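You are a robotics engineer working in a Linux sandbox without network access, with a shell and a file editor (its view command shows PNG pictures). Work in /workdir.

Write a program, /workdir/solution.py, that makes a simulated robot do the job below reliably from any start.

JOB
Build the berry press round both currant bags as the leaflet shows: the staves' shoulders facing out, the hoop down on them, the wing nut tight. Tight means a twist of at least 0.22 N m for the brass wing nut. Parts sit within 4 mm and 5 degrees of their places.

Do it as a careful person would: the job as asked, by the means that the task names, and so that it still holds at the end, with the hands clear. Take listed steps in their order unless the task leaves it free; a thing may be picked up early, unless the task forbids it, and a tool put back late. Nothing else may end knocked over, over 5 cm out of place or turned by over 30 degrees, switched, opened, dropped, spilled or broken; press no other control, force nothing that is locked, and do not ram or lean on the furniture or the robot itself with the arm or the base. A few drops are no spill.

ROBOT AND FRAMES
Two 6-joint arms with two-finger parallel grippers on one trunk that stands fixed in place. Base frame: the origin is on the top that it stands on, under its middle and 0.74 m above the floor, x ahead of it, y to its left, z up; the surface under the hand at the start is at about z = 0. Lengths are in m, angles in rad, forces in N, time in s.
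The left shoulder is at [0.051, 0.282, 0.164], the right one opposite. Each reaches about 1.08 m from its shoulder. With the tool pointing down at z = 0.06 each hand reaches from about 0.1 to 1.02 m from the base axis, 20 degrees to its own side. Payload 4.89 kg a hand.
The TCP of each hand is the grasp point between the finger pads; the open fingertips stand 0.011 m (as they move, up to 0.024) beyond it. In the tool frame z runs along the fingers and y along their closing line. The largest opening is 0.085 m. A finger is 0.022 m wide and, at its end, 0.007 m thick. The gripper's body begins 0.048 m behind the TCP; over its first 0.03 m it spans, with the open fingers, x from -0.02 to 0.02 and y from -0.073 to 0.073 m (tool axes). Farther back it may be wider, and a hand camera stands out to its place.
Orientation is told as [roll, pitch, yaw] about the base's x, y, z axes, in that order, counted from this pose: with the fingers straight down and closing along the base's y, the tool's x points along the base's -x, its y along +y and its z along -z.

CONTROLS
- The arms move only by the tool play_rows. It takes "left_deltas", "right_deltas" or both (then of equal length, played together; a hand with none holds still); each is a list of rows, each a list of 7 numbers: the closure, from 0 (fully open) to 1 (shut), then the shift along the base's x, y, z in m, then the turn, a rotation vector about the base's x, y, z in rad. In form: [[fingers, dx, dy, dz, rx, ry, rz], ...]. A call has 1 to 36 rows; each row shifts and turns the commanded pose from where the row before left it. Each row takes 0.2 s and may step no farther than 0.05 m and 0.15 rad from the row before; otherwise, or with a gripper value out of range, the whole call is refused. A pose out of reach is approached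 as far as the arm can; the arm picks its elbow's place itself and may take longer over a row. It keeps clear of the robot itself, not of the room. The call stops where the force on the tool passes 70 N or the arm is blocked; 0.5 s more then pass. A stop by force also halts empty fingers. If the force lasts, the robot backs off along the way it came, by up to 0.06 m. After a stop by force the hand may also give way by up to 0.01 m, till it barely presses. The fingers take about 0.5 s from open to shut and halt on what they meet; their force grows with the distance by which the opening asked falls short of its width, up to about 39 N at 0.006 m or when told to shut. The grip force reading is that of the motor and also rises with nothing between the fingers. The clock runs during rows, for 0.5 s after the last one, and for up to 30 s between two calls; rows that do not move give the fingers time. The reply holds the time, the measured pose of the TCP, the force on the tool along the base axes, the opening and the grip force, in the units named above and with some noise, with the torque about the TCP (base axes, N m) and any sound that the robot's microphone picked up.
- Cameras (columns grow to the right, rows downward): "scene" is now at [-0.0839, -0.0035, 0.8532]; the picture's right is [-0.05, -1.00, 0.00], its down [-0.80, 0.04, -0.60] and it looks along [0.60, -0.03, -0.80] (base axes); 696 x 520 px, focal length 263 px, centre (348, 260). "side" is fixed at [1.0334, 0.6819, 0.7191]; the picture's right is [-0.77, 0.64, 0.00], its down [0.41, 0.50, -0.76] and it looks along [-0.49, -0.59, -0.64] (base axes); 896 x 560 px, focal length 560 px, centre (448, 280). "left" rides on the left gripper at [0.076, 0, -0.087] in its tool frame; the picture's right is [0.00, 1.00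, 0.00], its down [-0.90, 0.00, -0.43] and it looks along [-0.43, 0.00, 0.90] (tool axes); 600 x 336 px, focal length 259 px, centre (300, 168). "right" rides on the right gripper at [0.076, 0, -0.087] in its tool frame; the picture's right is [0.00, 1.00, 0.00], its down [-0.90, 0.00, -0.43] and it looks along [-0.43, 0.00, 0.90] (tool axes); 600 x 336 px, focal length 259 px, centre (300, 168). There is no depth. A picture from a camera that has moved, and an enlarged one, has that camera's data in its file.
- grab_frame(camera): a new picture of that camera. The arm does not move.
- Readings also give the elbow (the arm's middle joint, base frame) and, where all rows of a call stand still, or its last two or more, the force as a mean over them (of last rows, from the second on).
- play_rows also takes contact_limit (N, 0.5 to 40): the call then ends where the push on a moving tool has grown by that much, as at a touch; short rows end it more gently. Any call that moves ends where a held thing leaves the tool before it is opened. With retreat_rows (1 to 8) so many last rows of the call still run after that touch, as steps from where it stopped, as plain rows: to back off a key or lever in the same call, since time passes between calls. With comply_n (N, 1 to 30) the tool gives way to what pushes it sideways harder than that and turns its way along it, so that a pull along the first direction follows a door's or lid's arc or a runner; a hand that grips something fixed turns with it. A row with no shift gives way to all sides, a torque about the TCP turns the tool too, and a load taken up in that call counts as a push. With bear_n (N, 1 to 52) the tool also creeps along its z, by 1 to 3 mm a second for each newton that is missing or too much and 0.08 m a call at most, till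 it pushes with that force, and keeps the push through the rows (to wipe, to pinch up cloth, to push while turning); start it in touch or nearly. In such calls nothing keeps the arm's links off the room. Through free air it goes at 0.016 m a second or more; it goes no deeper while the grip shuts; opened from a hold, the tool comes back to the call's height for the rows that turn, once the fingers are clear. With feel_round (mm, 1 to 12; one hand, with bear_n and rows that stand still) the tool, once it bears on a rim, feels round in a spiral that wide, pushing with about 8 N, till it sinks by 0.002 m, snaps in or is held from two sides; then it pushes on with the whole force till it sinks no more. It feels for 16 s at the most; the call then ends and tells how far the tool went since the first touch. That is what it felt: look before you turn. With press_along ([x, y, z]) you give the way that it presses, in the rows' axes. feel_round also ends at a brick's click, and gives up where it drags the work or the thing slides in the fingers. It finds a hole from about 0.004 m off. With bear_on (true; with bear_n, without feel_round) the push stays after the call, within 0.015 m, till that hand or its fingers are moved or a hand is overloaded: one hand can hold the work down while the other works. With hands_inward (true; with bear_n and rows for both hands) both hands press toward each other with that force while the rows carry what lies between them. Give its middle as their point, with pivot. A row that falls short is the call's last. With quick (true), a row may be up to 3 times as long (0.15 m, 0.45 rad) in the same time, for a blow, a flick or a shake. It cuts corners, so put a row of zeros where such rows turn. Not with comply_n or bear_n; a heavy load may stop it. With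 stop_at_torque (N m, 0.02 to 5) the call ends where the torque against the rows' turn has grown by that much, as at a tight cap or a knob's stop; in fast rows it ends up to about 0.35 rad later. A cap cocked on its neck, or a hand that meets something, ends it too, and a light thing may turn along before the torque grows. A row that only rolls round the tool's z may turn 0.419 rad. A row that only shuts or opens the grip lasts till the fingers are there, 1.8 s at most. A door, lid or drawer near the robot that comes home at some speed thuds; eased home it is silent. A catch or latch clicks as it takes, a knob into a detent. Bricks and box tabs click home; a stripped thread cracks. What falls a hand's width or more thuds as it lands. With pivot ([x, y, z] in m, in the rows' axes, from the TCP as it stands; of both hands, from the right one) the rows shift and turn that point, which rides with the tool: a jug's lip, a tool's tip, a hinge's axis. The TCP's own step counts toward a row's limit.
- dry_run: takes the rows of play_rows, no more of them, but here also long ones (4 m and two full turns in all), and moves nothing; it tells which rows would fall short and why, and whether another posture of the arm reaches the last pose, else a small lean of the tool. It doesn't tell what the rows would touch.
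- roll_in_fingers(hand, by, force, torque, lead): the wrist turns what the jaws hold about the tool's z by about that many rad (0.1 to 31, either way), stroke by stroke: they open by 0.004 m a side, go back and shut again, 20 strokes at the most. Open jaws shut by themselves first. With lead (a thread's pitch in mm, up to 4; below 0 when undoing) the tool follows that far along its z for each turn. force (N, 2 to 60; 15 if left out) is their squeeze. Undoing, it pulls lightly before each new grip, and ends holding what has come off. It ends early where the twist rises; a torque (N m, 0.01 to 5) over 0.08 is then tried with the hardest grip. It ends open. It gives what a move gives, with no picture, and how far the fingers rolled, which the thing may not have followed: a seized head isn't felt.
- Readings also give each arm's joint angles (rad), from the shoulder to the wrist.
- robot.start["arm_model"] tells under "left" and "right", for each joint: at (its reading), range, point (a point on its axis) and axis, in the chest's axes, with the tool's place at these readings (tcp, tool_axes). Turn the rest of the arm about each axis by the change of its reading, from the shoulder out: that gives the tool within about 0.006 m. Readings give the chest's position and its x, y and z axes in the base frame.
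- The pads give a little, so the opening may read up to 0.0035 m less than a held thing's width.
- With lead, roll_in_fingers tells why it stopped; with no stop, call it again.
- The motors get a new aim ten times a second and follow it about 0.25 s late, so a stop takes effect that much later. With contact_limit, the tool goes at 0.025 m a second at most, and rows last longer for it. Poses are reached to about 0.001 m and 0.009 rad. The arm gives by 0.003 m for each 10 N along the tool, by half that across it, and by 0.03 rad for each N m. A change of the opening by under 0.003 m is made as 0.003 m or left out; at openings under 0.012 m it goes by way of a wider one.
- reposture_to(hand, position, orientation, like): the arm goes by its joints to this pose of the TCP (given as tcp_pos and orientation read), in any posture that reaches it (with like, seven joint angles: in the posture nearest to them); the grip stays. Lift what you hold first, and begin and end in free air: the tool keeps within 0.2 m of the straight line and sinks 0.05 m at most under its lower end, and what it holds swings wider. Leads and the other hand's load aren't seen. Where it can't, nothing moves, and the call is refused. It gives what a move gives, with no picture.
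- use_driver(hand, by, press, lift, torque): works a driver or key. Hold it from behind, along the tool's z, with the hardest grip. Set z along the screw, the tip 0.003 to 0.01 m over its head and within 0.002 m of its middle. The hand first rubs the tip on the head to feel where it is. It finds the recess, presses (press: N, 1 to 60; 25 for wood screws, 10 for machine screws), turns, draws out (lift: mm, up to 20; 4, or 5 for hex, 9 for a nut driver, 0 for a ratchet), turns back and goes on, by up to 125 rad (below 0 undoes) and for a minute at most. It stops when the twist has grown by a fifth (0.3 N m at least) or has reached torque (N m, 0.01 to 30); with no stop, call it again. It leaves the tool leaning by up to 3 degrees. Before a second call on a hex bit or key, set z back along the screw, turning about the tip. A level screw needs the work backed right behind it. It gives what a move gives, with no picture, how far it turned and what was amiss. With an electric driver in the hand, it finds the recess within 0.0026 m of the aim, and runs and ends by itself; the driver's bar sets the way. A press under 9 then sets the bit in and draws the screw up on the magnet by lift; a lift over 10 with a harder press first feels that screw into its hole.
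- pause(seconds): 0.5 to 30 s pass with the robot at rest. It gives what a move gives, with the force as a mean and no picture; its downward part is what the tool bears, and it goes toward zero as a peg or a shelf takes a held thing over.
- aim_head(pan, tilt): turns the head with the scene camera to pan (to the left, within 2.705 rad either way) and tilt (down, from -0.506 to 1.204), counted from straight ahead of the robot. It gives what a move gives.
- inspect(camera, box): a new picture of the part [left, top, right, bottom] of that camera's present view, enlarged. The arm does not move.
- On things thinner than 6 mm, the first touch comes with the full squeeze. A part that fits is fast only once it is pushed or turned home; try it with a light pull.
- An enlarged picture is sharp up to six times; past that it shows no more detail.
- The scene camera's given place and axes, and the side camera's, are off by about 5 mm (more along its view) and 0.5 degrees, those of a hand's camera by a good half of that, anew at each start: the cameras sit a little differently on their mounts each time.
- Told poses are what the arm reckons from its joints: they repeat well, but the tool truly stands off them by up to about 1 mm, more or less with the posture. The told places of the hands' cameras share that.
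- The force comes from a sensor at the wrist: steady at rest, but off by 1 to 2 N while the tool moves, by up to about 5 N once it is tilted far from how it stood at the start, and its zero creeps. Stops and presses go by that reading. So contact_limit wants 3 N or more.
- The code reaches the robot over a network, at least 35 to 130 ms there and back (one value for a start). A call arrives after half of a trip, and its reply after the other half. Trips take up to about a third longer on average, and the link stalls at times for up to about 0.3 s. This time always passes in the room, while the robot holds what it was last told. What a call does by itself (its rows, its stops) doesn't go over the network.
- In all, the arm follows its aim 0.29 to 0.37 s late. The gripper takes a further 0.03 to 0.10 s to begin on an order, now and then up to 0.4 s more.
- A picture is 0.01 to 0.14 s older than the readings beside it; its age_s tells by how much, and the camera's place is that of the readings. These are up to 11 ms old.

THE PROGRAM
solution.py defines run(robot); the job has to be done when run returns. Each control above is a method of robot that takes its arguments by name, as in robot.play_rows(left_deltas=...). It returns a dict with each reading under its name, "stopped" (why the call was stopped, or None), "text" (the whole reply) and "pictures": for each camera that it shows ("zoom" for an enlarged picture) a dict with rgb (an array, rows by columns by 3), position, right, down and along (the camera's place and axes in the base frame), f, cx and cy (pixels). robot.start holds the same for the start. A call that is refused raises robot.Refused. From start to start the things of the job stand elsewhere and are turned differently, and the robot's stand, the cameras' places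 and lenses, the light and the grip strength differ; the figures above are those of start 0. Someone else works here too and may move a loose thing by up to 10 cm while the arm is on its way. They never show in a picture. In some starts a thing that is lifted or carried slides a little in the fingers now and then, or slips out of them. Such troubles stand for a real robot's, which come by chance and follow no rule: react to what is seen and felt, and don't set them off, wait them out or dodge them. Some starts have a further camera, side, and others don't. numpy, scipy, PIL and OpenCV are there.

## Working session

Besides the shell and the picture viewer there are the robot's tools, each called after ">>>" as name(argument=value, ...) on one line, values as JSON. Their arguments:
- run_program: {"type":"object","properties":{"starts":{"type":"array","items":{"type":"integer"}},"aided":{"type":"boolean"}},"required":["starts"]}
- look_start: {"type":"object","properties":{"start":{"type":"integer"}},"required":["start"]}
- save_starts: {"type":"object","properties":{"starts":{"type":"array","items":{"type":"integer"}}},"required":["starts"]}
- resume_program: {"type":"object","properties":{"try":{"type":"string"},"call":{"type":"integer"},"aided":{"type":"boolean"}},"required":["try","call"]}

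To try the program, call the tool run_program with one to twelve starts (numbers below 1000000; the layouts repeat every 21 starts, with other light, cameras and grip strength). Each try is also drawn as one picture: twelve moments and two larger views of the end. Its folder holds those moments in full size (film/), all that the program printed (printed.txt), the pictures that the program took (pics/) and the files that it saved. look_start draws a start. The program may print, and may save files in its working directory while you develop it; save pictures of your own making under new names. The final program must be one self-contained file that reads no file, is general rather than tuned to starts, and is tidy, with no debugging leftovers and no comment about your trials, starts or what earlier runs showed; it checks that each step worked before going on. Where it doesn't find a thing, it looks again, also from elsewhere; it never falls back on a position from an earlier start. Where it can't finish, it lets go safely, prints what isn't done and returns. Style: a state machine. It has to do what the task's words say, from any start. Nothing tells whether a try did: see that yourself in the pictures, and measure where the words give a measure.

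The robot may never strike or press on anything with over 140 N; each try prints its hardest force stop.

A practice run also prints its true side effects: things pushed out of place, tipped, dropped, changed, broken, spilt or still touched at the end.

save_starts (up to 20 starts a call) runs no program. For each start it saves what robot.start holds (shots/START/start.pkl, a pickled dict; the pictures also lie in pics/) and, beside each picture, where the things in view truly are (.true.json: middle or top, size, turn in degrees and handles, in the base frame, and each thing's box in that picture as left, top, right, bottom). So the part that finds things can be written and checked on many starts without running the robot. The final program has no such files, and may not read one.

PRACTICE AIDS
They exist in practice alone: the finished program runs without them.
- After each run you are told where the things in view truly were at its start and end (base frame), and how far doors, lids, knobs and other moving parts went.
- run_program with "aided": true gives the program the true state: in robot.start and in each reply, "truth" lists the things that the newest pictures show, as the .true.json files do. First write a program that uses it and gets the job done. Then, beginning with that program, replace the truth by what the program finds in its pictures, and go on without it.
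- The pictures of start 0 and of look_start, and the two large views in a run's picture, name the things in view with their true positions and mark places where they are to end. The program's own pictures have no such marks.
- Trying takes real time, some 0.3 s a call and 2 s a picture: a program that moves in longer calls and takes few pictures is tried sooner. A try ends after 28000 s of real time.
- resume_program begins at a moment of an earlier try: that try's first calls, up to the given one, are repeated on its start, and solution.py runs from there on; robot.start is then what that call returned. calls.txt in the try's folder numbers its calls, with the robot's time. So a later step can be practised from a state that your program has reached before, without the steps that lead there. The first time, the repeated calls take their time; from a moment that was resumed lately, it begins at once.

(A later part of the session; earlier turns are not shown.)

```bash
cd /workdir; sed -n 1,420p src/70_job.py
```

```text
# ---------------------------------------------------------------- the job

class Way:
    """How a part comes down to its place (mm).

    It passes the spindle's tip `aside` of its aim, goes slowly over the last `entry`, and is safe to
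    let go once it is within `caught` of its seat.
    """

    def __init__(self, entry, caught, aim=(0, 0, 0), aside=0):
        self.entry, self.caught, self.aim, self.aside = entry * MM, caught * MM, pose(np.array(aim) * MM), aside * MM


WAYS = {"bag": Way(18, 7, (0, 0.8, 0), 4), "stave": Way(20, 11), "hoop": Way(26, 12), "board": Way(30, 7, (0, 0.5, 0), 4),
        "block": Way(6, 6), "plate": Way(48, 8), "nut": Way(22, 8, (0, 0, 11))}
ONTO_TABLE = Way(6, 100)
FEELERS = layer(circle(2 * MM, 6), 0)

RESTING = np.array([5 * MM, 5 * MM, 0.3 * MM, 0.5 * DEG, 0.5 * DEG, 5 * DEG])
MEASURED = np.array([5 * MM, 5 * MM, MM, 0.5 * DEG, 0.5 * DEG, 5 * DEG])
FIRM = np.array([MM, 1.5 * MM, MM, 2 * DEG, 0.7 * DEG, 3 * DEG])
SLID = np.array([2 * MM, MM, 2 * MM, 2 * DEG, 5 * DEG, 2 * DEG])

STROKE = 2.9
HUB_FLATS = np.array([-36, 0, 36, 144, 180, 216]) * DEG
SNUG, TIGHT = 0.25, 0.37
MOST_TRANSFERS, MOST_STROKES, MOST_SETBACKS = 80, 40, 10


class Job(Workplace):
    """The state machine. Each state does one thing and returns the next state."""

    def __init__(self, robot):
        super().__init__(robot)
        self.transfer = self.way_back = self.leaflet_home = self.trouble = None
        self.transfers = self.strokes = self.setbacks = self.refuges = 0
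        self.leaflet_aside, self.idle_twist, self.tight = 0.0, 0.0, False

    def run(self, state):
        while state:
            try:
                state = state()
            except Exception as trouble:
                note("!!", type(trouble).__name__, trouble, level=0)  # dev
                if not isinstance(trouble, (Setback, Stuck)): note(traceback.format_exc(), level=0)  # dev
                self.setbacks += 1
                if self.trouble is None and (isinstance(trouble, Stuck) or self.setbacks > MOST_SETBACKS):
                    self.trouble, self.setbacks = trouble, MOST_SETBACKS
                state = self.recover if self.setbacks <= MOST_SETBACKS + 5 else self.report

    # ------------------------------------------------------------ getting ready

    def begin(self):
        for arm in (self.left, self.right):
            if arm.pose[2, 3] < 0.4:
                arm.move(shifted(arm.pose, UP * (0.4 - arm.pose[2, 3])))
        return self.make_room

    def make_room(self):
        """Slides the leaflet between the shoulders, where the upper arms pass it on both sides, or off a part beside it."""
        self.find_leaflet()
        frame, working = self.leaflet.frame, self.arm
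        if self.leaflet_home is None:
            self.leaflet_home = frame[:3, 3]
        corners = carry(frame, [[-0.115, y, 0.215] for y in (-0.21, 0.21)])
        sideways = (self.leaflet_aside - corners[:, 1].mean()) / frame[1, 1] * frame[:3, 1]
        self.slide_leaflet(frame[:3, 3] + sideways + X_AXIS * max(0.14 - corners[:, 0].min() - sideways[0], 0))
        self.arm = working
        return self.survey

    def survey(self):
        """Looks over the table, first on the side where the work was, and again from elsewhere if parts are missing."""
        for _ in range(2):
            self.rounds += bool(self.mats)
            for arm in (self.arm, self.arm.other):
                self.arm, views = arm, self.survey_views(arm)
                self.find_base(views)
                if arm.mount is UNKNOWN_MOUNT:
                    self.calibrate_camera(arm, views)
                self.audit(views)
                self.take_stock(arm, views)
                if not any(self.missing(name) for name in KINDS):
                    return self.choose
        return self.choose

    # ------------------------------------------------------------ planning a step

    def choose(self):
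        """Takes the next step of the leaflet and picks a part, an arm and a grasp for it."""
        checkpoint(self)  # dev
        name = next((name for name in KINDS if self.open_slots(name)), None)
        if self.tight or self.trouble:
            return self.tidy
        if name is None:
            return self.return_to_nut
        self.transfers += 1
        if self.transfers > MOST_TRANSFERS:
            raise Stuck(f"the {name} does not go to its place")
        parts = sorted((part for part in self.loose if part.kind.name == name),
                       key=lambda part: (tilt_of(part.frame) > 40 * DEG, np.linalg.norm(part.middle - self.base.middle)))
        if not parts:
            raise Setback(f"no {name} is in sight")
        strays = [part for part in self.loose if np.linalg.norm((part.middle - self.base.frame[:3, 3])[:2]) < 0.11]
        blockers = sorted((part for part in nearby(self.loose, parts[0].middle, 0.1) if part not in parts),
                          key=lambda part: np.linalg.norm(part.middle - parts[0].middle))
        toppled = [part for part in parts if tilt_of(part.frame) > 25 * DEG]
        fit_in, shift = self.plan_fitting, self.plan_shifting
        urgent = [([part for part in strays if part in parts], fit_in), (strays, shift)]
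        usual = [(parts, fit_in), (parts, shift), (toppled, self.plan_passing), (blockers, shift)]
        for stage in (urgent, usual, [(strays + toppled, self.plan_plucking)]):
            for give, (candidates, plan), rank in itertools.product((0.0, BOLD), stage, (0, 1)):
                if self.pick_best(candidates, plan, rank, give):
                    note("==", self.part.kind.name, self.transfer.slot, self.arm.name, self.part.middle, "merit", self.transfer.merit, self.transfer.pick_slack / MM, self.transfer.place_slack / MM, "give", give, "t", self.arm.reply["clock"])  # dev
                    return self.approach
        middle = parts[0].middle
        if not self.leaflet_aside and LEAFLET.distance(carry(inverse(self.leaflet.frame), middle)) < 0.1:
            self.arm = self.left if middle[1] > 0 else self.right
            self.leaflet_aside = -0.09 * self.arm.side
            return self.make_room
        raise Setback(f"no {name} can be reached")

    def pick_best(self, parts, plan, rank, give):
        """Plans for each part with its nearer (rank 0) or its farther arm, and keeps the best plan."""
        options = []
        for part in parts:
            nearer = self.left if part.middle[1] + 0.1 * self.arm.side > self.base.frame[1, 3] else self.right
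            arm = nearer.other if rank else nearer
            transfer = plan(arm, part, give)
            if transfer:
                options.append((transfer.merit / (1 + len(part.failed_grasps)), arm, part, transfer))
                if options[-1][0] > 0.6:
                    break
        if options:
            _, self.arm, self.part, self.transfer = max(options, key=first)
        return bool(options)

    def plan_fitting(self, arm, part, give):
        """A transfer into the press, the far places first. A tight way in serves where there is no free one."""
        kind, grasps, things = part.kind, FITTING[part.kind.name], self.things(but=part)
        aims = {slot: self.base.frame @ PLACES[kind.name][slot] @ WAYS[kind.name].aim for slot in self.open_slots(kind.name)}
        slots = sorted(aims, key=lambda slot: arm.side * carry(aims[slot], kind.shape.middle)[1])
        picks = pick_rating(arm, part, grasps, Ground(things, give))
        for ground, some in itertools.product((Ground(things), Ground(things, BOLD)), (slots[:2], slots[2:])):
            goals = [(slot, aims[slot] @ pose(axes=twin)) for slot in some for twin in kind.twins]
            transfer = best_transfer(arm, part, grasps, goals, ground, picks)
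            if transfer:
                return transfer
        return None

    def plan_shifting(self, arm, part, give):
        """A transfer to a free spot. A part that was set down there before has to end more upright."""
        grasps, things = SHIFTING[part.kind.name], self.things(but=part)
        picks = pick_rating(arm, part, grasps, Ground(things, give))
        return set_down(arm, part, grasps, picks, things, np.round(part.frame[2, 2]) + (0.5 if part.parked else -0.5))

    def plan_passing(self, arm, part, give):
        """A transfer to the other hand, for a part that one hand cannot stand upright."""
        grasps, things = SHIFTING[part.kind.name], self.things(but=part)
        return pass_on(arm, part, grasps, pick_rating(arm, part, grasps, Ground(things, give)), things)

    def plan_plucking(self, arm, part, give):
        """A transfer to a free spot, for a part that lies so that the fingers cannot meet its faces."""
        grasps, things = rough_grasps(part), self.things(but=part)
        picks, ground = pick_rating(arm, part, grasps, Ground(things, give)), Ground(things)
        spots = free_poses(arm, ground, part.shape, part.frame[:3, :3], 2) if picks[0].any() else ()
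        return best_transfer(arm, part, grasps, [(None, goal) for goals in spots for goal in goals[::2]], ground, picks)

    # ------------------------------------------------------------ looking closely

    def confirm(self, views, reach):
        """Measures the part in close views. The newest one has to show it there by itself."""
        part = self.part
        score, frame = follow_part(views, part, self.parts(), reach, RESTING if len(views) < 2 else MEASURED)
        newest = edge_score(views[-1:], part.shape, frame, neighbours(part, self.parts()))
        note("  seen", score, "newest", newest, (carry(frame, part.shape.middle) - part.middle) / MM, apart(frame, part.frame)[1] / DEG, "tilt", tilt_of(frame) / DEG, "z", carry(frame, part.shape.corners)[:, 2].min() / MM)  # dev
        if score < STILL_THERE or newest < 0.33:
            show("lost", views[-1], [part], self.parts())  # dev
            self.forget(part)
            raise Setback(f"the {part.kind.name} is not where it was")
        if score < part.kind.sure and len(views) > 1 and not part.failed_grasps:
            show("doubt", views[-1], [part], self.parts())  # dev
            raise Setback(f"the {part.kind.name} does not lie as it seemed")
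        part.frame = by_seam(views, frame, neighbours(part, self.parts())) if part.shape is BAG else frame

    def look_at_part(self):
        return self.arm.close_view(self.part.shape, self.part.frame)

    def look_at_base(self):
        view = self.arm.close_view(BASE, self.base.frame)
        if not any(self.refit_base([view], reach * MM) for reach in (5, 15)):
            show("nobase", view, [self.base], self.parts())  # dev
            raise Setback("the press's base is not where it was")
        show("base", view, [self.base, *self.built.values(), self.part])  # dev

    def look_in_hand(self):
        """Measures how the part sits in the fingers. Tells whether it could be made out."""
        tool, shape = self.arm.pose, self.part.shape
        expected = tool @ self.held
        views = [self.arm.close_view(shape, expected)]

        def fitted(guess, give, doubt):
            frame = fit(views, shape, guess, reaches=(3, 2, 1.5, 1, 0.7), give=give, axes=tool[:3, :3])
            shift, angle = apart(frame @ inverse(self.held) @ PADS, tool @ PADS)
            return edge_score(views, shape, frame) - doubt * (1 + shift / (20 * MM) + angle / (30 * DEG)), frame

        def best_slid(turns, shifts):
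            guesses = [tool @ PADS @ pose(axes=axes) @ inverse(PADS) @ self.held for axes in turns]
            return sorted((slide(views, shape, guess, shifts, 0.8 * MM) for guess in guesses), key=first, reverse=True)

        along, across = tool[:3, [0, 2]], np.outer(np.arange(-3, 3.1, 1.5) * MM, tool[:3, 1])
        swings = [rot_y(swing * DEG) @ rot_x(lean * DEG) for swing in range(-30, 31, 3) for lean in range(-4, 5, 2)]
        twists = [rot_y(swing * DEG) @ turn(twist * DEG * self.held[:3, 2]) for swing in (-4, 0, 4) for twist in range(-15, 16, 3)]
        slid = best_slid(swings, square_grid(16.5 * MM, 1.5 * MM, along))[:6]
        slid += best_slid(twists, np.vstack(square_grid(9 * MM, 1.5 * MM, along) + across[:, None]))[:3]
        options = [fitted(expected, FIRM, 0), *(fitted(frame, SLID, 0.05) for _, frame in slid)]
        score, self.part.frame = max(options, key=first)
        change = inverse(PADS) @ inverse(tool) @ self.part.frame @ inverse(self.held) @ PADS  # dev
        note("  in hand", options[0][0], max(o[0] for o in options[1:]), change[:3, 3] / MM, turn_vector(change[:3, :3]) / DEG, self.arm.width / MM)  # dev
        show("held", views[0], [self.part])  # dev
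        self.held = inverse(tool) @ self.part.frame
        return score > 0.28

    def accept(self):
        """Counts the part as built in if it sits in an open place. The fewer tries it has had, the closer it has to sit."""
        part = self.part
        share = np.clip(0.6 + 0.125 * part.placings, 0.725, 1)
        for slot in self.open_slots(part.kind.name):
            distance, angle = self.misfit(part, slot)
            if distance < 10 * MM: note("  misfit", distance / MM, angle / DEG)  # dev
            if distance < share * 4 * MM and angle < share * 5 * DEG and part.kind.name != "nut":
                self.forget(part)
                self.built[part.kind.name, slot], self.setbacks = part, 0
                return True
        return False

    # ------------------------------------------------------------ moving a part

    def approach(self):
        """Comes over the part and looks at it from two places."""
        arm, part, transfer = self.arm, self.part, self.transfer
        self.clear_away(arm)
        planned, tool = part.frame, part.frame @ transfer.grasp.frame
        arm.set_width(transfer.grasp.width + transfer.pick_slack)
        ready = shifted(tool, APPROACH * way_out(tool))
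        asides = [shifted(ready, way * 0.05 * tool[:3, 1]) for way in (1, -1)]
        if not any(self.try_to_go(arm, self.raised(arm, aside, 0.07)) for aside in asides):
            self.go(arm, self.raised(arm, ready, 0.07))
        views = [self.look_at_part()]
        self.confirm(views, 8 * MM)
        if apart(part.frame, planned)[0] > 3 * MM or apart(part.frame, planned)[1] > 10 * DEG:
            return self.choose
        self.go(arm, self.raised(arm, ready))
        if arm.move(ready, 0.1, contact_limit=8):
            raise Setback("the hand met something on its way down")
        views.append(self.look_at_part())
        self.confirm(views, 3 * MM)
        show("approach", views[-1], [part], self.parts())  # dev
        if self.accept() or apart(part.frame, planned)[0] > 3 * MM or apart(part.frame, planned)[1] > 3 * DEG:
            self.rise()
            return self.choose
        return self.grip

    def grip(self):
        arm, part, grasp = self.arm, self.part, self.transfer.grasp
        tool = part.frame @ grasp.frame
        arm.move(shifted(tool, APPROACH * way_out(tool)), 0.05)
        if arm.creep(tool, 4 * MM, 6) and apart(arm.pose, tool)[0] > 3 * MM:
            raise Setback(f"the fingers met something at the {part.kind.name}")
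        arm.set_width(0)
        note("  gripped", (arm.width - grasp.width) / MM, arm.squeeze, arm.force)  # dev
        if not grasp.closed_at(arm.width):
            raise Setback(f"the fingers did not close on the {part.kind.name}")
        held = inverse(arm.pose) @ part.frame
        held[1, 3] = inverse(grasp.frame)[1, 3]
        if arm.creep(shifted(arm.pose, 0.02 * UP), 4 * MM, 20):
            raise Setback(f"the {part.kind.name} did not come up")
        self.held, self.refuges = held, 0
        self.way_back = Transfer(grasp, 0, part.frame, self.transfer.pick_slack, 0)
        return self.bring

    def bring(self):
        """Carries the part over its goal and measures both there."""
        arm, part, transfer = self.arm, self.part, self.transfer
        if part.kind.name == "nut" and transfer.slot is not None:
            transfer.goal = transfer.goal @ pose(axes=rot_z(STROKE - roll_of(arm.side, transfer.goal @ inverse(self.held))))
        tool = transfer.goal @ inverse(self.held)
        self.go(arm, self.raised(arm, tool))
        made_out = self.look_in_hand()
        if transfer.slot is None:
            return self.hand_over if transfer.onward else self.lower
        shift, angle = apart(transfer.goal @ inverse(self.held), tool)
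        if made_out and (shift > 2.5 * MM or angle > 2 * DEG):
            grasp = Grasp(inverse(self.held), transfer.grasp.width)
            (made_out,), (transfer.place_slack,) = rated(arm, transfer.goal, [grasp], self.ground(BOLD), SLACKS[1:])
        if not made_out:
            raise Setback(f"the {part.kind.name} has slid in the fingers")
        within = inverse(self.base.frame) @ transfer.goal
        self.look_at_base()
        transfer.goal = self.base.frame @ within
        return self.lower

    def hand_over(self):
        """The other hand comes straight in and takes the part, and the first one draws back."""
        giver, taker, grasp = self.arm, self.arm.other, self.transfer.onward
        tool = self.part.frame @ grasp.frame
        gap = hand_gap(Grasp(inverse(self.held), self.transfer.grasp.width), grasp)
        note("  handover gap", gap / MM, giver.pose[:3, 2], tool[:3, 2])  # dev
        if gap < HANDS_APART - 5 * MM:
            raise Setback(f"the {self.part.kind.name} has slid in the fingers")
        taker.set_width(grasp.width + SLACKS[0])
        self.go(taker, tool @ DRAWN_BACK)
        taker.move(between(taker.pose, tool, 0.5), 0.1)
        show("meet", taker.close_view(self.part.shape, self.part.frame), [self.part])  # dev
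        met = taker.creep(tool, 5 * MM, 6) and apart(taker.pose, tool)[0] > 4 * MM
        if not met:
            taker.set_width(0)
        note("  taken", met, apart(taker.pose, tool)[0] / MM, (taker.width - grasp.width) / MM, taker.force, giver.width / MM)  # dev
        taken = not met and grasp.closed_at(taker.width)
        leaving, width = (giver, self.transfer.grasp.width) if taken else (taker, grasp.width)
        if taken:
            self.arm, self.held = taker, inverse(taker.pose) @ self.part.frame
            self.transfer = self.way_back = Transfer(grasp, 0, self.way_back.goal, SLACKS[0], 0)
        leaving.set_width(width + SLACKS[0])
        leaving.creep(leaving.pose @ DRAWN_BACK, 5 * MM, 8)
        if not taken:
            raise Setback(f"the {taker.name} hand did not get the {self.part.kind.name}")
        return self.put_aside

    def sink(self, seat):
        """Goes straight down, touch by touch, while the part still sinks. Gives the tool's height over `seat`."""
        arm = self.arm
        for limit in (6, 8, 10):
            before = arm.pose[2, 3]
            stopped = arm.creep(shifted(arm.pose, UP * (seat - 4 * MM - before)), 1.2 * MM, limit)
            self.check_grip()
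            if not stopped or arm.pose[2, 3] - seat < 2 * MM or before - arm.pose[2, 3] < 0.5 * MM:
                break
        return arm.pose[2, 3] - seat

    def holding(self):
        return self.held is not None and self.arm.width > THINNEST

    def check_grip(self):
        if not self.holding():
            raise Setback(f"the {self.part.kind.name} slipped out of the fingers")

    def lower(self):
        """Lowers the part by touch. Where it lands on a rim, it tries a ring of spots round its aim."""
        arm, part, transfer = self.arm, self.part, self.transfer
        way = ONTO_TABLE if transfer.slot is None else WAYS[part.kind.name]
        tool = transfer.goal @ inverse(self.held)
        arm.move(shifted(self.raised(arm, tool, way.entry), way.aside * transfer.goal[:3, 1]), 0.05)
        arm.creep(shifted(tool, way.entry * UP), 5 * MM, 8)
        gap = self.sink(tool[2, 3])
        note("  lowered", (arm.pose - tool)[:3, 3] / MM, arm.force, arm.torque, bool(arm.reply["stopped"]))  # dev
        for feeler in FEELERS if transfer.tries else ():
            if gap > way.caught:
                arm.move(shifted(arm.pose, 3 * MM * UP), 0.05)
                arm.move(shifted(tool, feeler + (gap + 3 * MM) * UP), 0.05)
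                gap = self.sink(tool[2, 3])
                note("  felt", (arm.pose - tool)[:3, 3] / MM, arm.force, arm.torque)  # dev
        if gap <= way.caught:
            return self.start_thread if way is WAYS["nut"] else self.release
        transfer.tries += 1
        if transfer.tries > 1:
            raise Setback(f"the {part.kind.name} does not go down")
        self.rise()
        return self.bring

    def rise(self):
        """Goes straight up till the hand and its load are clear."""
        arm = self.arm
        if arm.creep(self.raised(arm, arm.pose, 0.01), 5 * MM, 15):
            raise Setback("the hand caught on its way up")

    def release(self):
        arm, part, transfer = self.arm, self.part, self.transfer
        part.frame = pose([*(arm.pose @ self.held)[:2, 3], transfer.goal[2, 3]], transfer.goal[:3, :3])
        part.placings += transfer.slot is not None
        part.parked = transfer.slot is None and transfer is not self.way_back
        self.held = None
        arm.set_width(transfer.grasp.width + transfer.place_slack)
        if arm.creep(shifted(arm.pose, APPROACH * way_out(arm.pose)), 5 * MM, 8):
            raise Setback("the hand caught on its way up")
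        return self.check

    def check(self):
        """Looks from two places whether the part stays where it was put."""
        arm = self.arm
        views = [self.look_at_part()]
        asides = [shifted(arm.pose, way * 0.04 * arm.pose[:3, 1]) for way in (1, -1, 0)]
        arm.move(self.raised(arm, arm.pose))
        any(self.try_to_go(arm, self.raised(arm, aside, 0.03)) for aside in asides)
        if self.transfer.slot is not None:
            self.look_at_base()
        views.append(self.look_at_part())
        self.confirm(views, 5 * MM)
        show("put", views[-1], [self.part], self.parts())  # dev
        self.accept()
        if self.leaflet_aside:
            self.leaflet_aside = 0.0
            return self.make_room
        return self.choose

    # ------------------------------------------------------------ the wing nut

    def start_thread(self):
        """Turns the nut on the thread's first turn, then pulls lightly to feel that the thread has it."""
        checkpoint(self, "nut")  # dev
        arm = self.arm
        arm.roll_to(-STROKE, 0.25, bear_n=4)
        self.check_grip()
        seated = arm.pose
        arm.creep(shifted(seated, 5 * MM * UP), 0.5 * MM, 7)
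        self.check_grip()
        if apart(arm.pose, seated)[0] < 2.5 * MM:
            self.forget(self.part)
            self.built["nut", 0] = self.part
```

```bash
cd /workdir; sed -n 420,600p src/70_job.py; cat src/20_parts.py; cat dev/bagtrack.py dev/tail.py
```

```text
            self.built["nut", 0] = self.part
            return self.wind_back
        self.transfer.tries += 1
        if self.transfer.tries > 3:
            raise Setback("the nut does not take the thread")
        self.rise()
        return self.bring

    def on_hub(self):
        """The tool's pose on two flats of the nut's hub, clear of its wings, that leaves the longest stroke."""
        arm, square = self.arm, self.part.frame @ FITTING["nut"][0].frame
        rolls = wrap(roll_of(arm.side, square) + HUB_FLATS)
        return rolled(arm.side, square[:3, 3], -UP, rolls[rolls < STROKE].max())

    def leave_nut(self):
        arm = self.arm
        self.part.frame, self.held = arm.pose @ self.held, None
        arm.set_width(0.046)
        arm.move(shifted(arm.pose, 0.04 * UP))

    def wind_back(self):
        """Lets go of the nut and passes back over its wings."""
        self.leave_nut()
        self.arm.roll_to(roll_of(self.arm.side, self.on_hub()), 0.4)
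        return self.take_nut

    def return_to_nut(self):
        self.part = self.built["nut", 0]
        self.clear_away(self.arm)
        self.go(self.arm, shifted(self.on_hub(), 0.04 * UP))
        self.arm.set_width(0.046)
        return self.take_nut

    def take_nut(self):
        arm, nut = self.arm, self.part
        views = [self.look_at_part()]
        nut.frame = max((slide(views, NUT, nut.frame @ pose(axes=rot_z(angle * DEG)), square_grid(3 * MM, MM), 0.8 * MM)
                         for angle in range(-90, 90, 3)), key=first)[1]
        self.confirm(views, 2 * MM)
        show("nut", views[0], [nut], self.parts())  # dev
        tool = self.on_hub()
        arm.move(shifted(tool, 0.04 * UP), 0.05)
        self.idle_twist = arm.torque[2]
        if arm.creep(tool, 5 * MM, 8):
            raise Setback("the fingers met the nut")
        arm.set_width(0)
        if not FITTING["nut"][0].closed_at(arm.width):
            raise Setback("the fingers did not close on the nut's hub")
        self.held = inverse(arm.pose) @ nut.frame
        return self.turn_nut

    def over_seat(self):
        return (self.arm.pose @ self.held)[2, 3] - PLACES["nut"][0][2, 3]

    def turn_nut(self):
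        """One stroke, slower near the seat, till the nut is snug."""
        arm = self.arm
        self.strokes += 1
        if self.strokes > MOST_STROKES:
            raise Stuck("the nut does not come tight")
        for _ in range(3):
            stopped = arm.roll_to(-STROKE, 0.165 if self.over_seat() < 3.5 * MM else 0.35, bear_n=3, stop_at_torque=SNUG)
            note("  stroke", self.strokes, (arm.pose @ self.held)[:3, 3] / MM, arm.roll, arm.force, arm.torque, arm.width / MM, bool(stopped))  # dev
            if stopped and self.over_seat() < 4 * MM:
                checkpoint(self, "tight")  # dev
                return self.tighten
            if arm.roll < 0.1 - STROKE:
                break
        return self.wind_back

    def tighten(self):
        """Turns the nut in short steps till it resists twice in a row with well over the torque asked for.

        It does not linger, since a held twist can work the parts under the nut out of their places.
        """
        arm, twists = self.arm, [0.0]
        for _ in range(12):
            if arm.roll < 0.03 - STROKE:
                break
            arm.roll_to(max(arm.roll - 0.1, -STROKE), 0.11)
            twists = [twists[-1], arm.torque[2] - self.idle_twist]
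            note("  twist", arm.roll, twists[-1], self.over_seat() / MM, arm.width / MM, arm.reply["clock"])  # dev
            if min(twists) > SNUG and np.mean(twists) > TIGHT:
                return self.inspect
            if max(twists) < 0.06:
                return self.turn_nut
        return self.wind_back

    def inspect(self):
        """Lets go of the tight nut and looks whether the plate and the blocks have kept their places."""
        arm = self.arm
        self.leave_nut()
        self.tight = True
        above = self.base.frame[:3, 3] + 0.14 * UP
        views = [arm.close_view(HOOP, self.built["hoop", 0].frame) for x, y, swing in ROUND_BASE[1:3]
                 if self.try_to_go(arm, looking(above + [x, arm.side * y, 0.25], above, arm.side * swing))]
        self.refit_base(views)
        for (name, slot), part in self.built.items():
            if name in ("hoop", "board", "block", "plate"):
                score, part.frame = follow_part(views, part, self.parts(), 2.5 * MM, RESTING)
                distance, angle = self.misfit(part, slot)
                note("  final", name, slot, score, distance / MM, angle / DEG, level=0)  # dev
                if score > FOUND and (distance > 4 * MM or angle > 5 * DEG):
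                    self.trouble = Stuck(f"the {name} has left its place under the nut")
        show("final", views[-1], list(self.built.values()))  # dev
        return self.tidy

    # ------------------------------------------------------------ after a setback, and at the end

    def recover(self):
        """Puts down what the hand holds, or frees the empty hand, so that the job can look round again."""
        arm = self.arm
        if self.part is not None:
            self.part.failed_grasps.append(self.transfer.grasp)
        if self.holding() and self.part in self.loose:
            self.refuges += 1
            return self.put_aside if self.refuges < 4 else self.let_go
        if self.held is not None:
            self.forget(self.part)
            self.held = None
        if arm.squeeze > 10:
            arm.set_width(arm.width + 8 * MM)
        if arm.pose[2, 3] < 0.3:
            arm.creep(self.raised(arm, arm.pose, 0.04), 5 * MM, 15)
        return self.tidy if self.trouble or self.tight else self.make_room

    def put_aside(self):
        """Takes the part in the hand to a free spot on the table, or else back to where it was."""
        arm, part = self.arm, self.part
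        self.clear_away(arm)
        self.rise()
        part.frame = arm.pose @ self.held
        grasp = Grasp(inverse(self.held), self.transfer.grasp.width)
        spot = self.refuges != 2 and set_down(arm, part, [grasp], IN_HAND, self.things(but=part))
        self.transfer = spot or self.way_back
        return self.bring

    def let_go(self):
        """Sets the part down on whatever is under it."""
        arm = self.arm
        arm.creep(shifted(arm.pose, UP * (0.02 - arm.pose[2, 3])), 4 * MM, 5)
        self.forget(self.part)
        self.held = None
        return self.recover

    def tidy(self):
        """Takes the hands away and slides the leaflet back to where it stood."""
        self.stand_by()
        self.find_leaflet()
        self.slide_leaflet(self.leaflet_home)
        return self.report

    def report(self):
        undone = [f"fitting the {name}" for name in KINDS if self.open_slots(name)] + ["tightening the nut"] * (not self.tight)
        if undone or self.trouble:
            print(f"Not done: {', '.join(undone) or 'the last check'} ({self.trouble}).")
        else:
            print("The press is built and its nut is tight.")


def run(robot):
    job, state = start(robot)  # dev
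    job.run(state)  # dev
    job = Job(robot)  # final
    job.run(job.begin)  # final


# ---------------------------------------------------------------- the parts (mm, each on its own foot)

def decagon(apothem):
    return circle(apothem / np.cos(18 * DEG), 10, 18 * DEG)


def ring(inner, outer, z0, z1, pieces):
    ends = [(circle(inner, pieces)[[k - 1, k]], circle(outer, pieces)[[k - 1, k]]) for k in range(pieces)]
    return [prism(np.vstack(pair), z0, z1) for pair in ends]


SPINDLE = np.vstack([prism(circle(7, 16), 41, 195), layer(circle(5, 16), 197)])
SPOUT = box(-12, 12, -128, -107, 28, 40.4)
BASE = Shape(
    [SPINDLE],
    rims=[layer(circle(108, 64), 40.4), layer(circle(104, 64), 40.4), layer(decagon(80.4), 46.4), layer(decagon(53.9), 46.4),
          *(turned(layer(rectangle(57.7, 76.2, -15.2, 15.2), 46.4), k * 36 * DEG) for k in range(10))],
    plain=[prism(circle(108), 0, 40.4), prism(decagon(80.4), 31, 46.4), SPOUT], skin=12)
RIB_AND_SPOUT = Shape([box(-53, 53, -5, 5, 31, 41), SPOUT], plain=[SPINDLE], skin=12)

STAVE = Shape([np.vstack([layer(rectangle(-7, 7, -13, 13), 0), box(-9, 9, -15, 15, 2, 74)]),
               np.vstack([box(-9, 3, -15, 15, 74, 91), layer(rectangle(-7.3, 0.2, -14, 14), 96)])], spacing=2)
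BAG = Shape([np.vstack([layer(half_round(48.4, 7.8, 11), 0), prism(half_round(50.9, 7.2, 11), 12, 54),
                        layer(half_round(49.5, 8.35, 11), 67)])], plain=[prism(half_round(44, 13, 11), 60, 69)], skin=4)
SEAM = np.array([(x, 27.5, 68) for x in np.arange(-25, 25, 0.25)]) * MM
BOARD = Shape([prism(half_round(55.8, 8, 15), 0, 11.9), box(-39.7, 39.7, 21.1, 34.8, 11.9, 27.7)])
BLOCK = Shape([box(-44.8, 44.8, -11.8, 11.8, 0, 23.8)])
PLATE = Shape([box(-42.7, 42.7, -17.8, 17.8, 0, 6), prism(circle(16, 20), 6, 18)], rims=[layer(circle(7.5, 16), 18)], spacing=2)
WING = slab([(13, 3.5), (30.2, 6.8), (43.6, 16.8), (43.6, 27.4), (36.4, 32), (13, 20.6)], -3.2, 3.2)
NUT = Shape([prism(circle(16, 20), 0, 22), WING, turned(WING, np.pi)], rims=[layer(circle(7.3, 16), 22)], spacing=2)
EAR = box(74.5, 96.4, -7, 7, 1.2, 14.8)
HOOP = Shape([*ring(72.3, 75.3, 0, 16, 32), EAR, turned(EAR, np.pi)], spacing=4)

LEAFLET = Shape([slab([(0, 0), (-143, 267.5), (-145, 266.5), (-2, 0)], -210, 210), box(-195, -2, -210, 210, 0, 1.5)],
                spacing=8, skin=8)
BEHIND = Shape([box(-200, -175, -900, 900, 100, 280), box(-90, -40, -20, 20, 100, 850)], spacing=500, skin=15)
MAT = box(-135, 135, -145, 145, 0, 8)
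RACK = Shape([MAT, *(box(x - 2.8, x + 2.8, -135, 135, 8, 20) for x in (-123, -97.3, -57.7, -32.2))], spacing=6, skin=20)
TRAY = Shape([MAT, *(turned(box(60, 82, -5, 5, 8, 16), k * np.pi / 2) + [-52, -62, 0] for k in range(4))],
             plain=[prism(circle(6.5, 8), 8, 22) + [-52, -62, 0]], spacing=6, skin=20)


# ---------------------------------------------------------------- the hand (mm, in the tool's frame)

WIDEST = 85.3 * MM


def fingertip(width):
    """How far the fingertips stand beyond the TCP at an opening (m)."""
    return np.sqrt(0.0571 ** 2 - (width / 2 - 0.0049) ** 2) - 0.032


@functools.lru_cache(maxsize=None)
def fingers(width_mm):
    gap, tip = width_mm / 2, fingertip(width_mm * MM) / MM
    elbow = [(58 + width_mm / 6, -62 - width_mm / 4), (58 + width_mm / 6, -76 - width_mm / 4)]
    across = [(11, [(gap, tip), (gap + 7, tip), (gap + 7, tip - 37.5), (gap, tip - 37.5)]),
              (7.5, [(gap + 7, tip - 6.5), (gap + 14, tip - 6.5), (gap + 14, tip - 40), (gap + 7, tip - 40)]),
              (14, [(gap + 3, tip - 37), (gap + 32, tip - 37), *elbow, (gap + 3, tip - 52)]),
              (19.5, [(gap + 2, tip - 38), (gap + 14, tip - 38), (20, -84), (6, -84)])]
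    bodies = [slab(profile, -half, half)[:, [1, 0, 2]] for half, profile in across]
    return Shape([*bodies, *(body * [1, -1, 1] for body in bodies)], spacing=50, skin=4)


PALM = Shape([np.vstack([layer(rectangle(-20, 20, -22, 22), -48), box(-33, 33, -43, 43, -101, -78)]),
              prism(circle(40, 12), -165, -101), box(-57, -30, -20, 20, -123, -82),
              box(64, 99, -14, 14, -117, -81), box(30, 90, -14, 14, -140, -108)], spacing=50, skin=9)
PADS = pose([0, 0, 0.012])
LENS = np.array([0.076, 0.0, -0.087])
SIGHT = unit(np.array([-0.431, 0.0, 0.902]))
exec(open('/workdir/dev/ck.py').read())
for a in sys.argv[1:]:
  for d in sorted(glob.glob('/workdir/runs/'+a+'*')):
    L=open(d+'/log.txt').read().splitlines(); get=run_views(d)
    cks=sorted(glob.glob(d+'/ck[0-9][0-9][0-9][0-9].pkl')); out=[]; last=0
    for b in cks:
        j=load_ck(b); n=len(j.built); c=int(os.path.basename(b)[2:6])
        if n==last or n not in (1,2,4,8,12,13): last=n; continue
        last=n
        base=[int(l.split()[0]) for l in L if re.match(r'\s*\d+\s+\d+   base ',l) and c-12<int(l.split()[0])<=c]
        views=[get(k) for k in base[-1:]]+([get(c)] if n<3 else [])
        s=f' n{n}'
        for key,p in j.built.items():
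            if key[0]=='bag':
                sc,f=follow_part(views,p,j.parts(),3*MM,RESTING); loc=inverse(j.base.frame@PLACES['bag'][key[1]])@f
                dd=carry(loc,BAG.middle)-BAG.middle
                s+=f'({dd[0]*1e3:+.1f},{dd[1]*1e3:+.1f},{heading(loc[:,0])/DEG:+.1f})'
        out.append(s)
    print(os.path.basename(d)[4:],''.join(out),flush=True)


# ---- dev helpers
import os, pickle, time, json, signal, traceback
def _dog(*a): raise SystemExit('watchdog')
np.set_printoptions(precision=2, suppress=True, linewidth=200)
CALLS, SHOWN, T0 = [0], [0], time.time()
def _fmt(v):
    if isinstance(v, (float, np.floating)): return f"{v:.3g}" if abs(v) < 100 else f"{v:.1f}"
    if isinstance(v, np.ndarray): return "[" + " ".join(_fmt(float(round(x, 3 if np.abs(v).max() < 0.8 else 1))) for x in v.ravel()) + "]"
    return str(v)
def note(*a, level=1):
    line = " ".join(_fmt(v) for v in a)
    with open("log.txt", "a") as f: f.write(f"{CALLS[0]:4d} {time.time() - T0:5.0f} {line}\n")
    if level == 0: print(line)
def show(name, view, things, others=()):
    im = view.rgb.copy(); its = items(things); occl = its + items([o for o in others if o not in things])
    for shape, frame in its:
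        e = Edges(view, shape, frame, [o for o in occl if o[1] is not frame and o[0] is not BASE and o[0] is not RACK and o[0] is not TRAY])
        if len(e.own):
            for u, v in view.project(carry(frame, e.own)): cv2.circle(im, (int(u * 16), int(v * 16)), 10, (0, 255, 0), -1, cv2.LINE_AA, 4)
    cv2.imwrite(f"o{CALLS[0]:04d}_{name}.jpg", im[..., ::-1])
class Counting:
    def __init__(self, robot): self._r = robot
    def __getattr__(self, name):
        v = getattr(self._r, name)
        if not callable(v) or isinstance(v, type): return v
        def call(*a, **k):
            CALLS[0] += 1
            signal.alarm(0)
            r = v(*a, **k)
            signal.alarm(400)
            if CALLS[0] > 2200 or time.time() - T0 > 5400: raise SystemExit("watchdog: too long")
            return r
        return call
_NAMES = {id(globals()[n]): n for n in "BASE RACK TRAY LEAFLET BEHIND".split()}
class _P(pickle.Pickler):
    def persistent_id(self, o):
        if isinstance(o, type) and o.__module__ == Job.__module__ and globals().get(o.__name__) is o: return ("global", o.__name__)
        if isinstance(o, Kind): return ("kind", o.name)
        if isinstance(o, Shape):
            if id(o) in _NAMES: return ("global", _NAMES[id(o)])
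            for k in KINDS.values():
                if k.shape is o: return ("shape", k.name)
        if isinstance(o, Counting): return ("robot", "")
def checkpoint(job, tag=""):
    for t in job.things() + job.parts(): t._drawn_at, t._patches = None, {}
    with open(f"ck{CALLS[0]:04d}{tag}.pkl", "wb") as f: _P(f).dump(job.__dict__)
    note("checkpoint", tag, len(job.built))
def start(robot):
    proxy = Counting(robot); signal.signal(signal.SIGALRM, _dog)
    if robot.start.get("clock", 1) == 0:
        job = Job(proxy); return job, job.begin
    here = "_" + os.path.basename(os.getcwd()).split("_")[1] + "/"
    path, state = next(line for line in open("/workdir/dev/resume.txt") if here in line).split()[:2]
    class U(pickle.Unpickler):
        def persistent_load(self, p):
            return {"kind": lambda: KINDS[p[1]], "shape": lambda: KINDS[p[1]].shape, "global": lambda: globals()[p[1]], "robot": lambda: proxy}[p[0]]()
        def find_class(self, m, n):
            return globals()[n] if n in ("Arm", "Thing", "Part", "Shape", "Solid", "Transfer", "Grasp", "View") else super().find_class(m, n)
    job = Job.__new__(Job); job.__dict__.update(U(open(path, "rb")).load())
    CALLS[0] = int(os.path.basename(path)[2:6])
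    if os.path.exists("/workdir/dev/exp.py"): exec(open("/workdir/dev/exp.py").read(), globals())
    return job, getattr(job, state) if hasattr(job, state) else (lambda: globals()[state](job))
```

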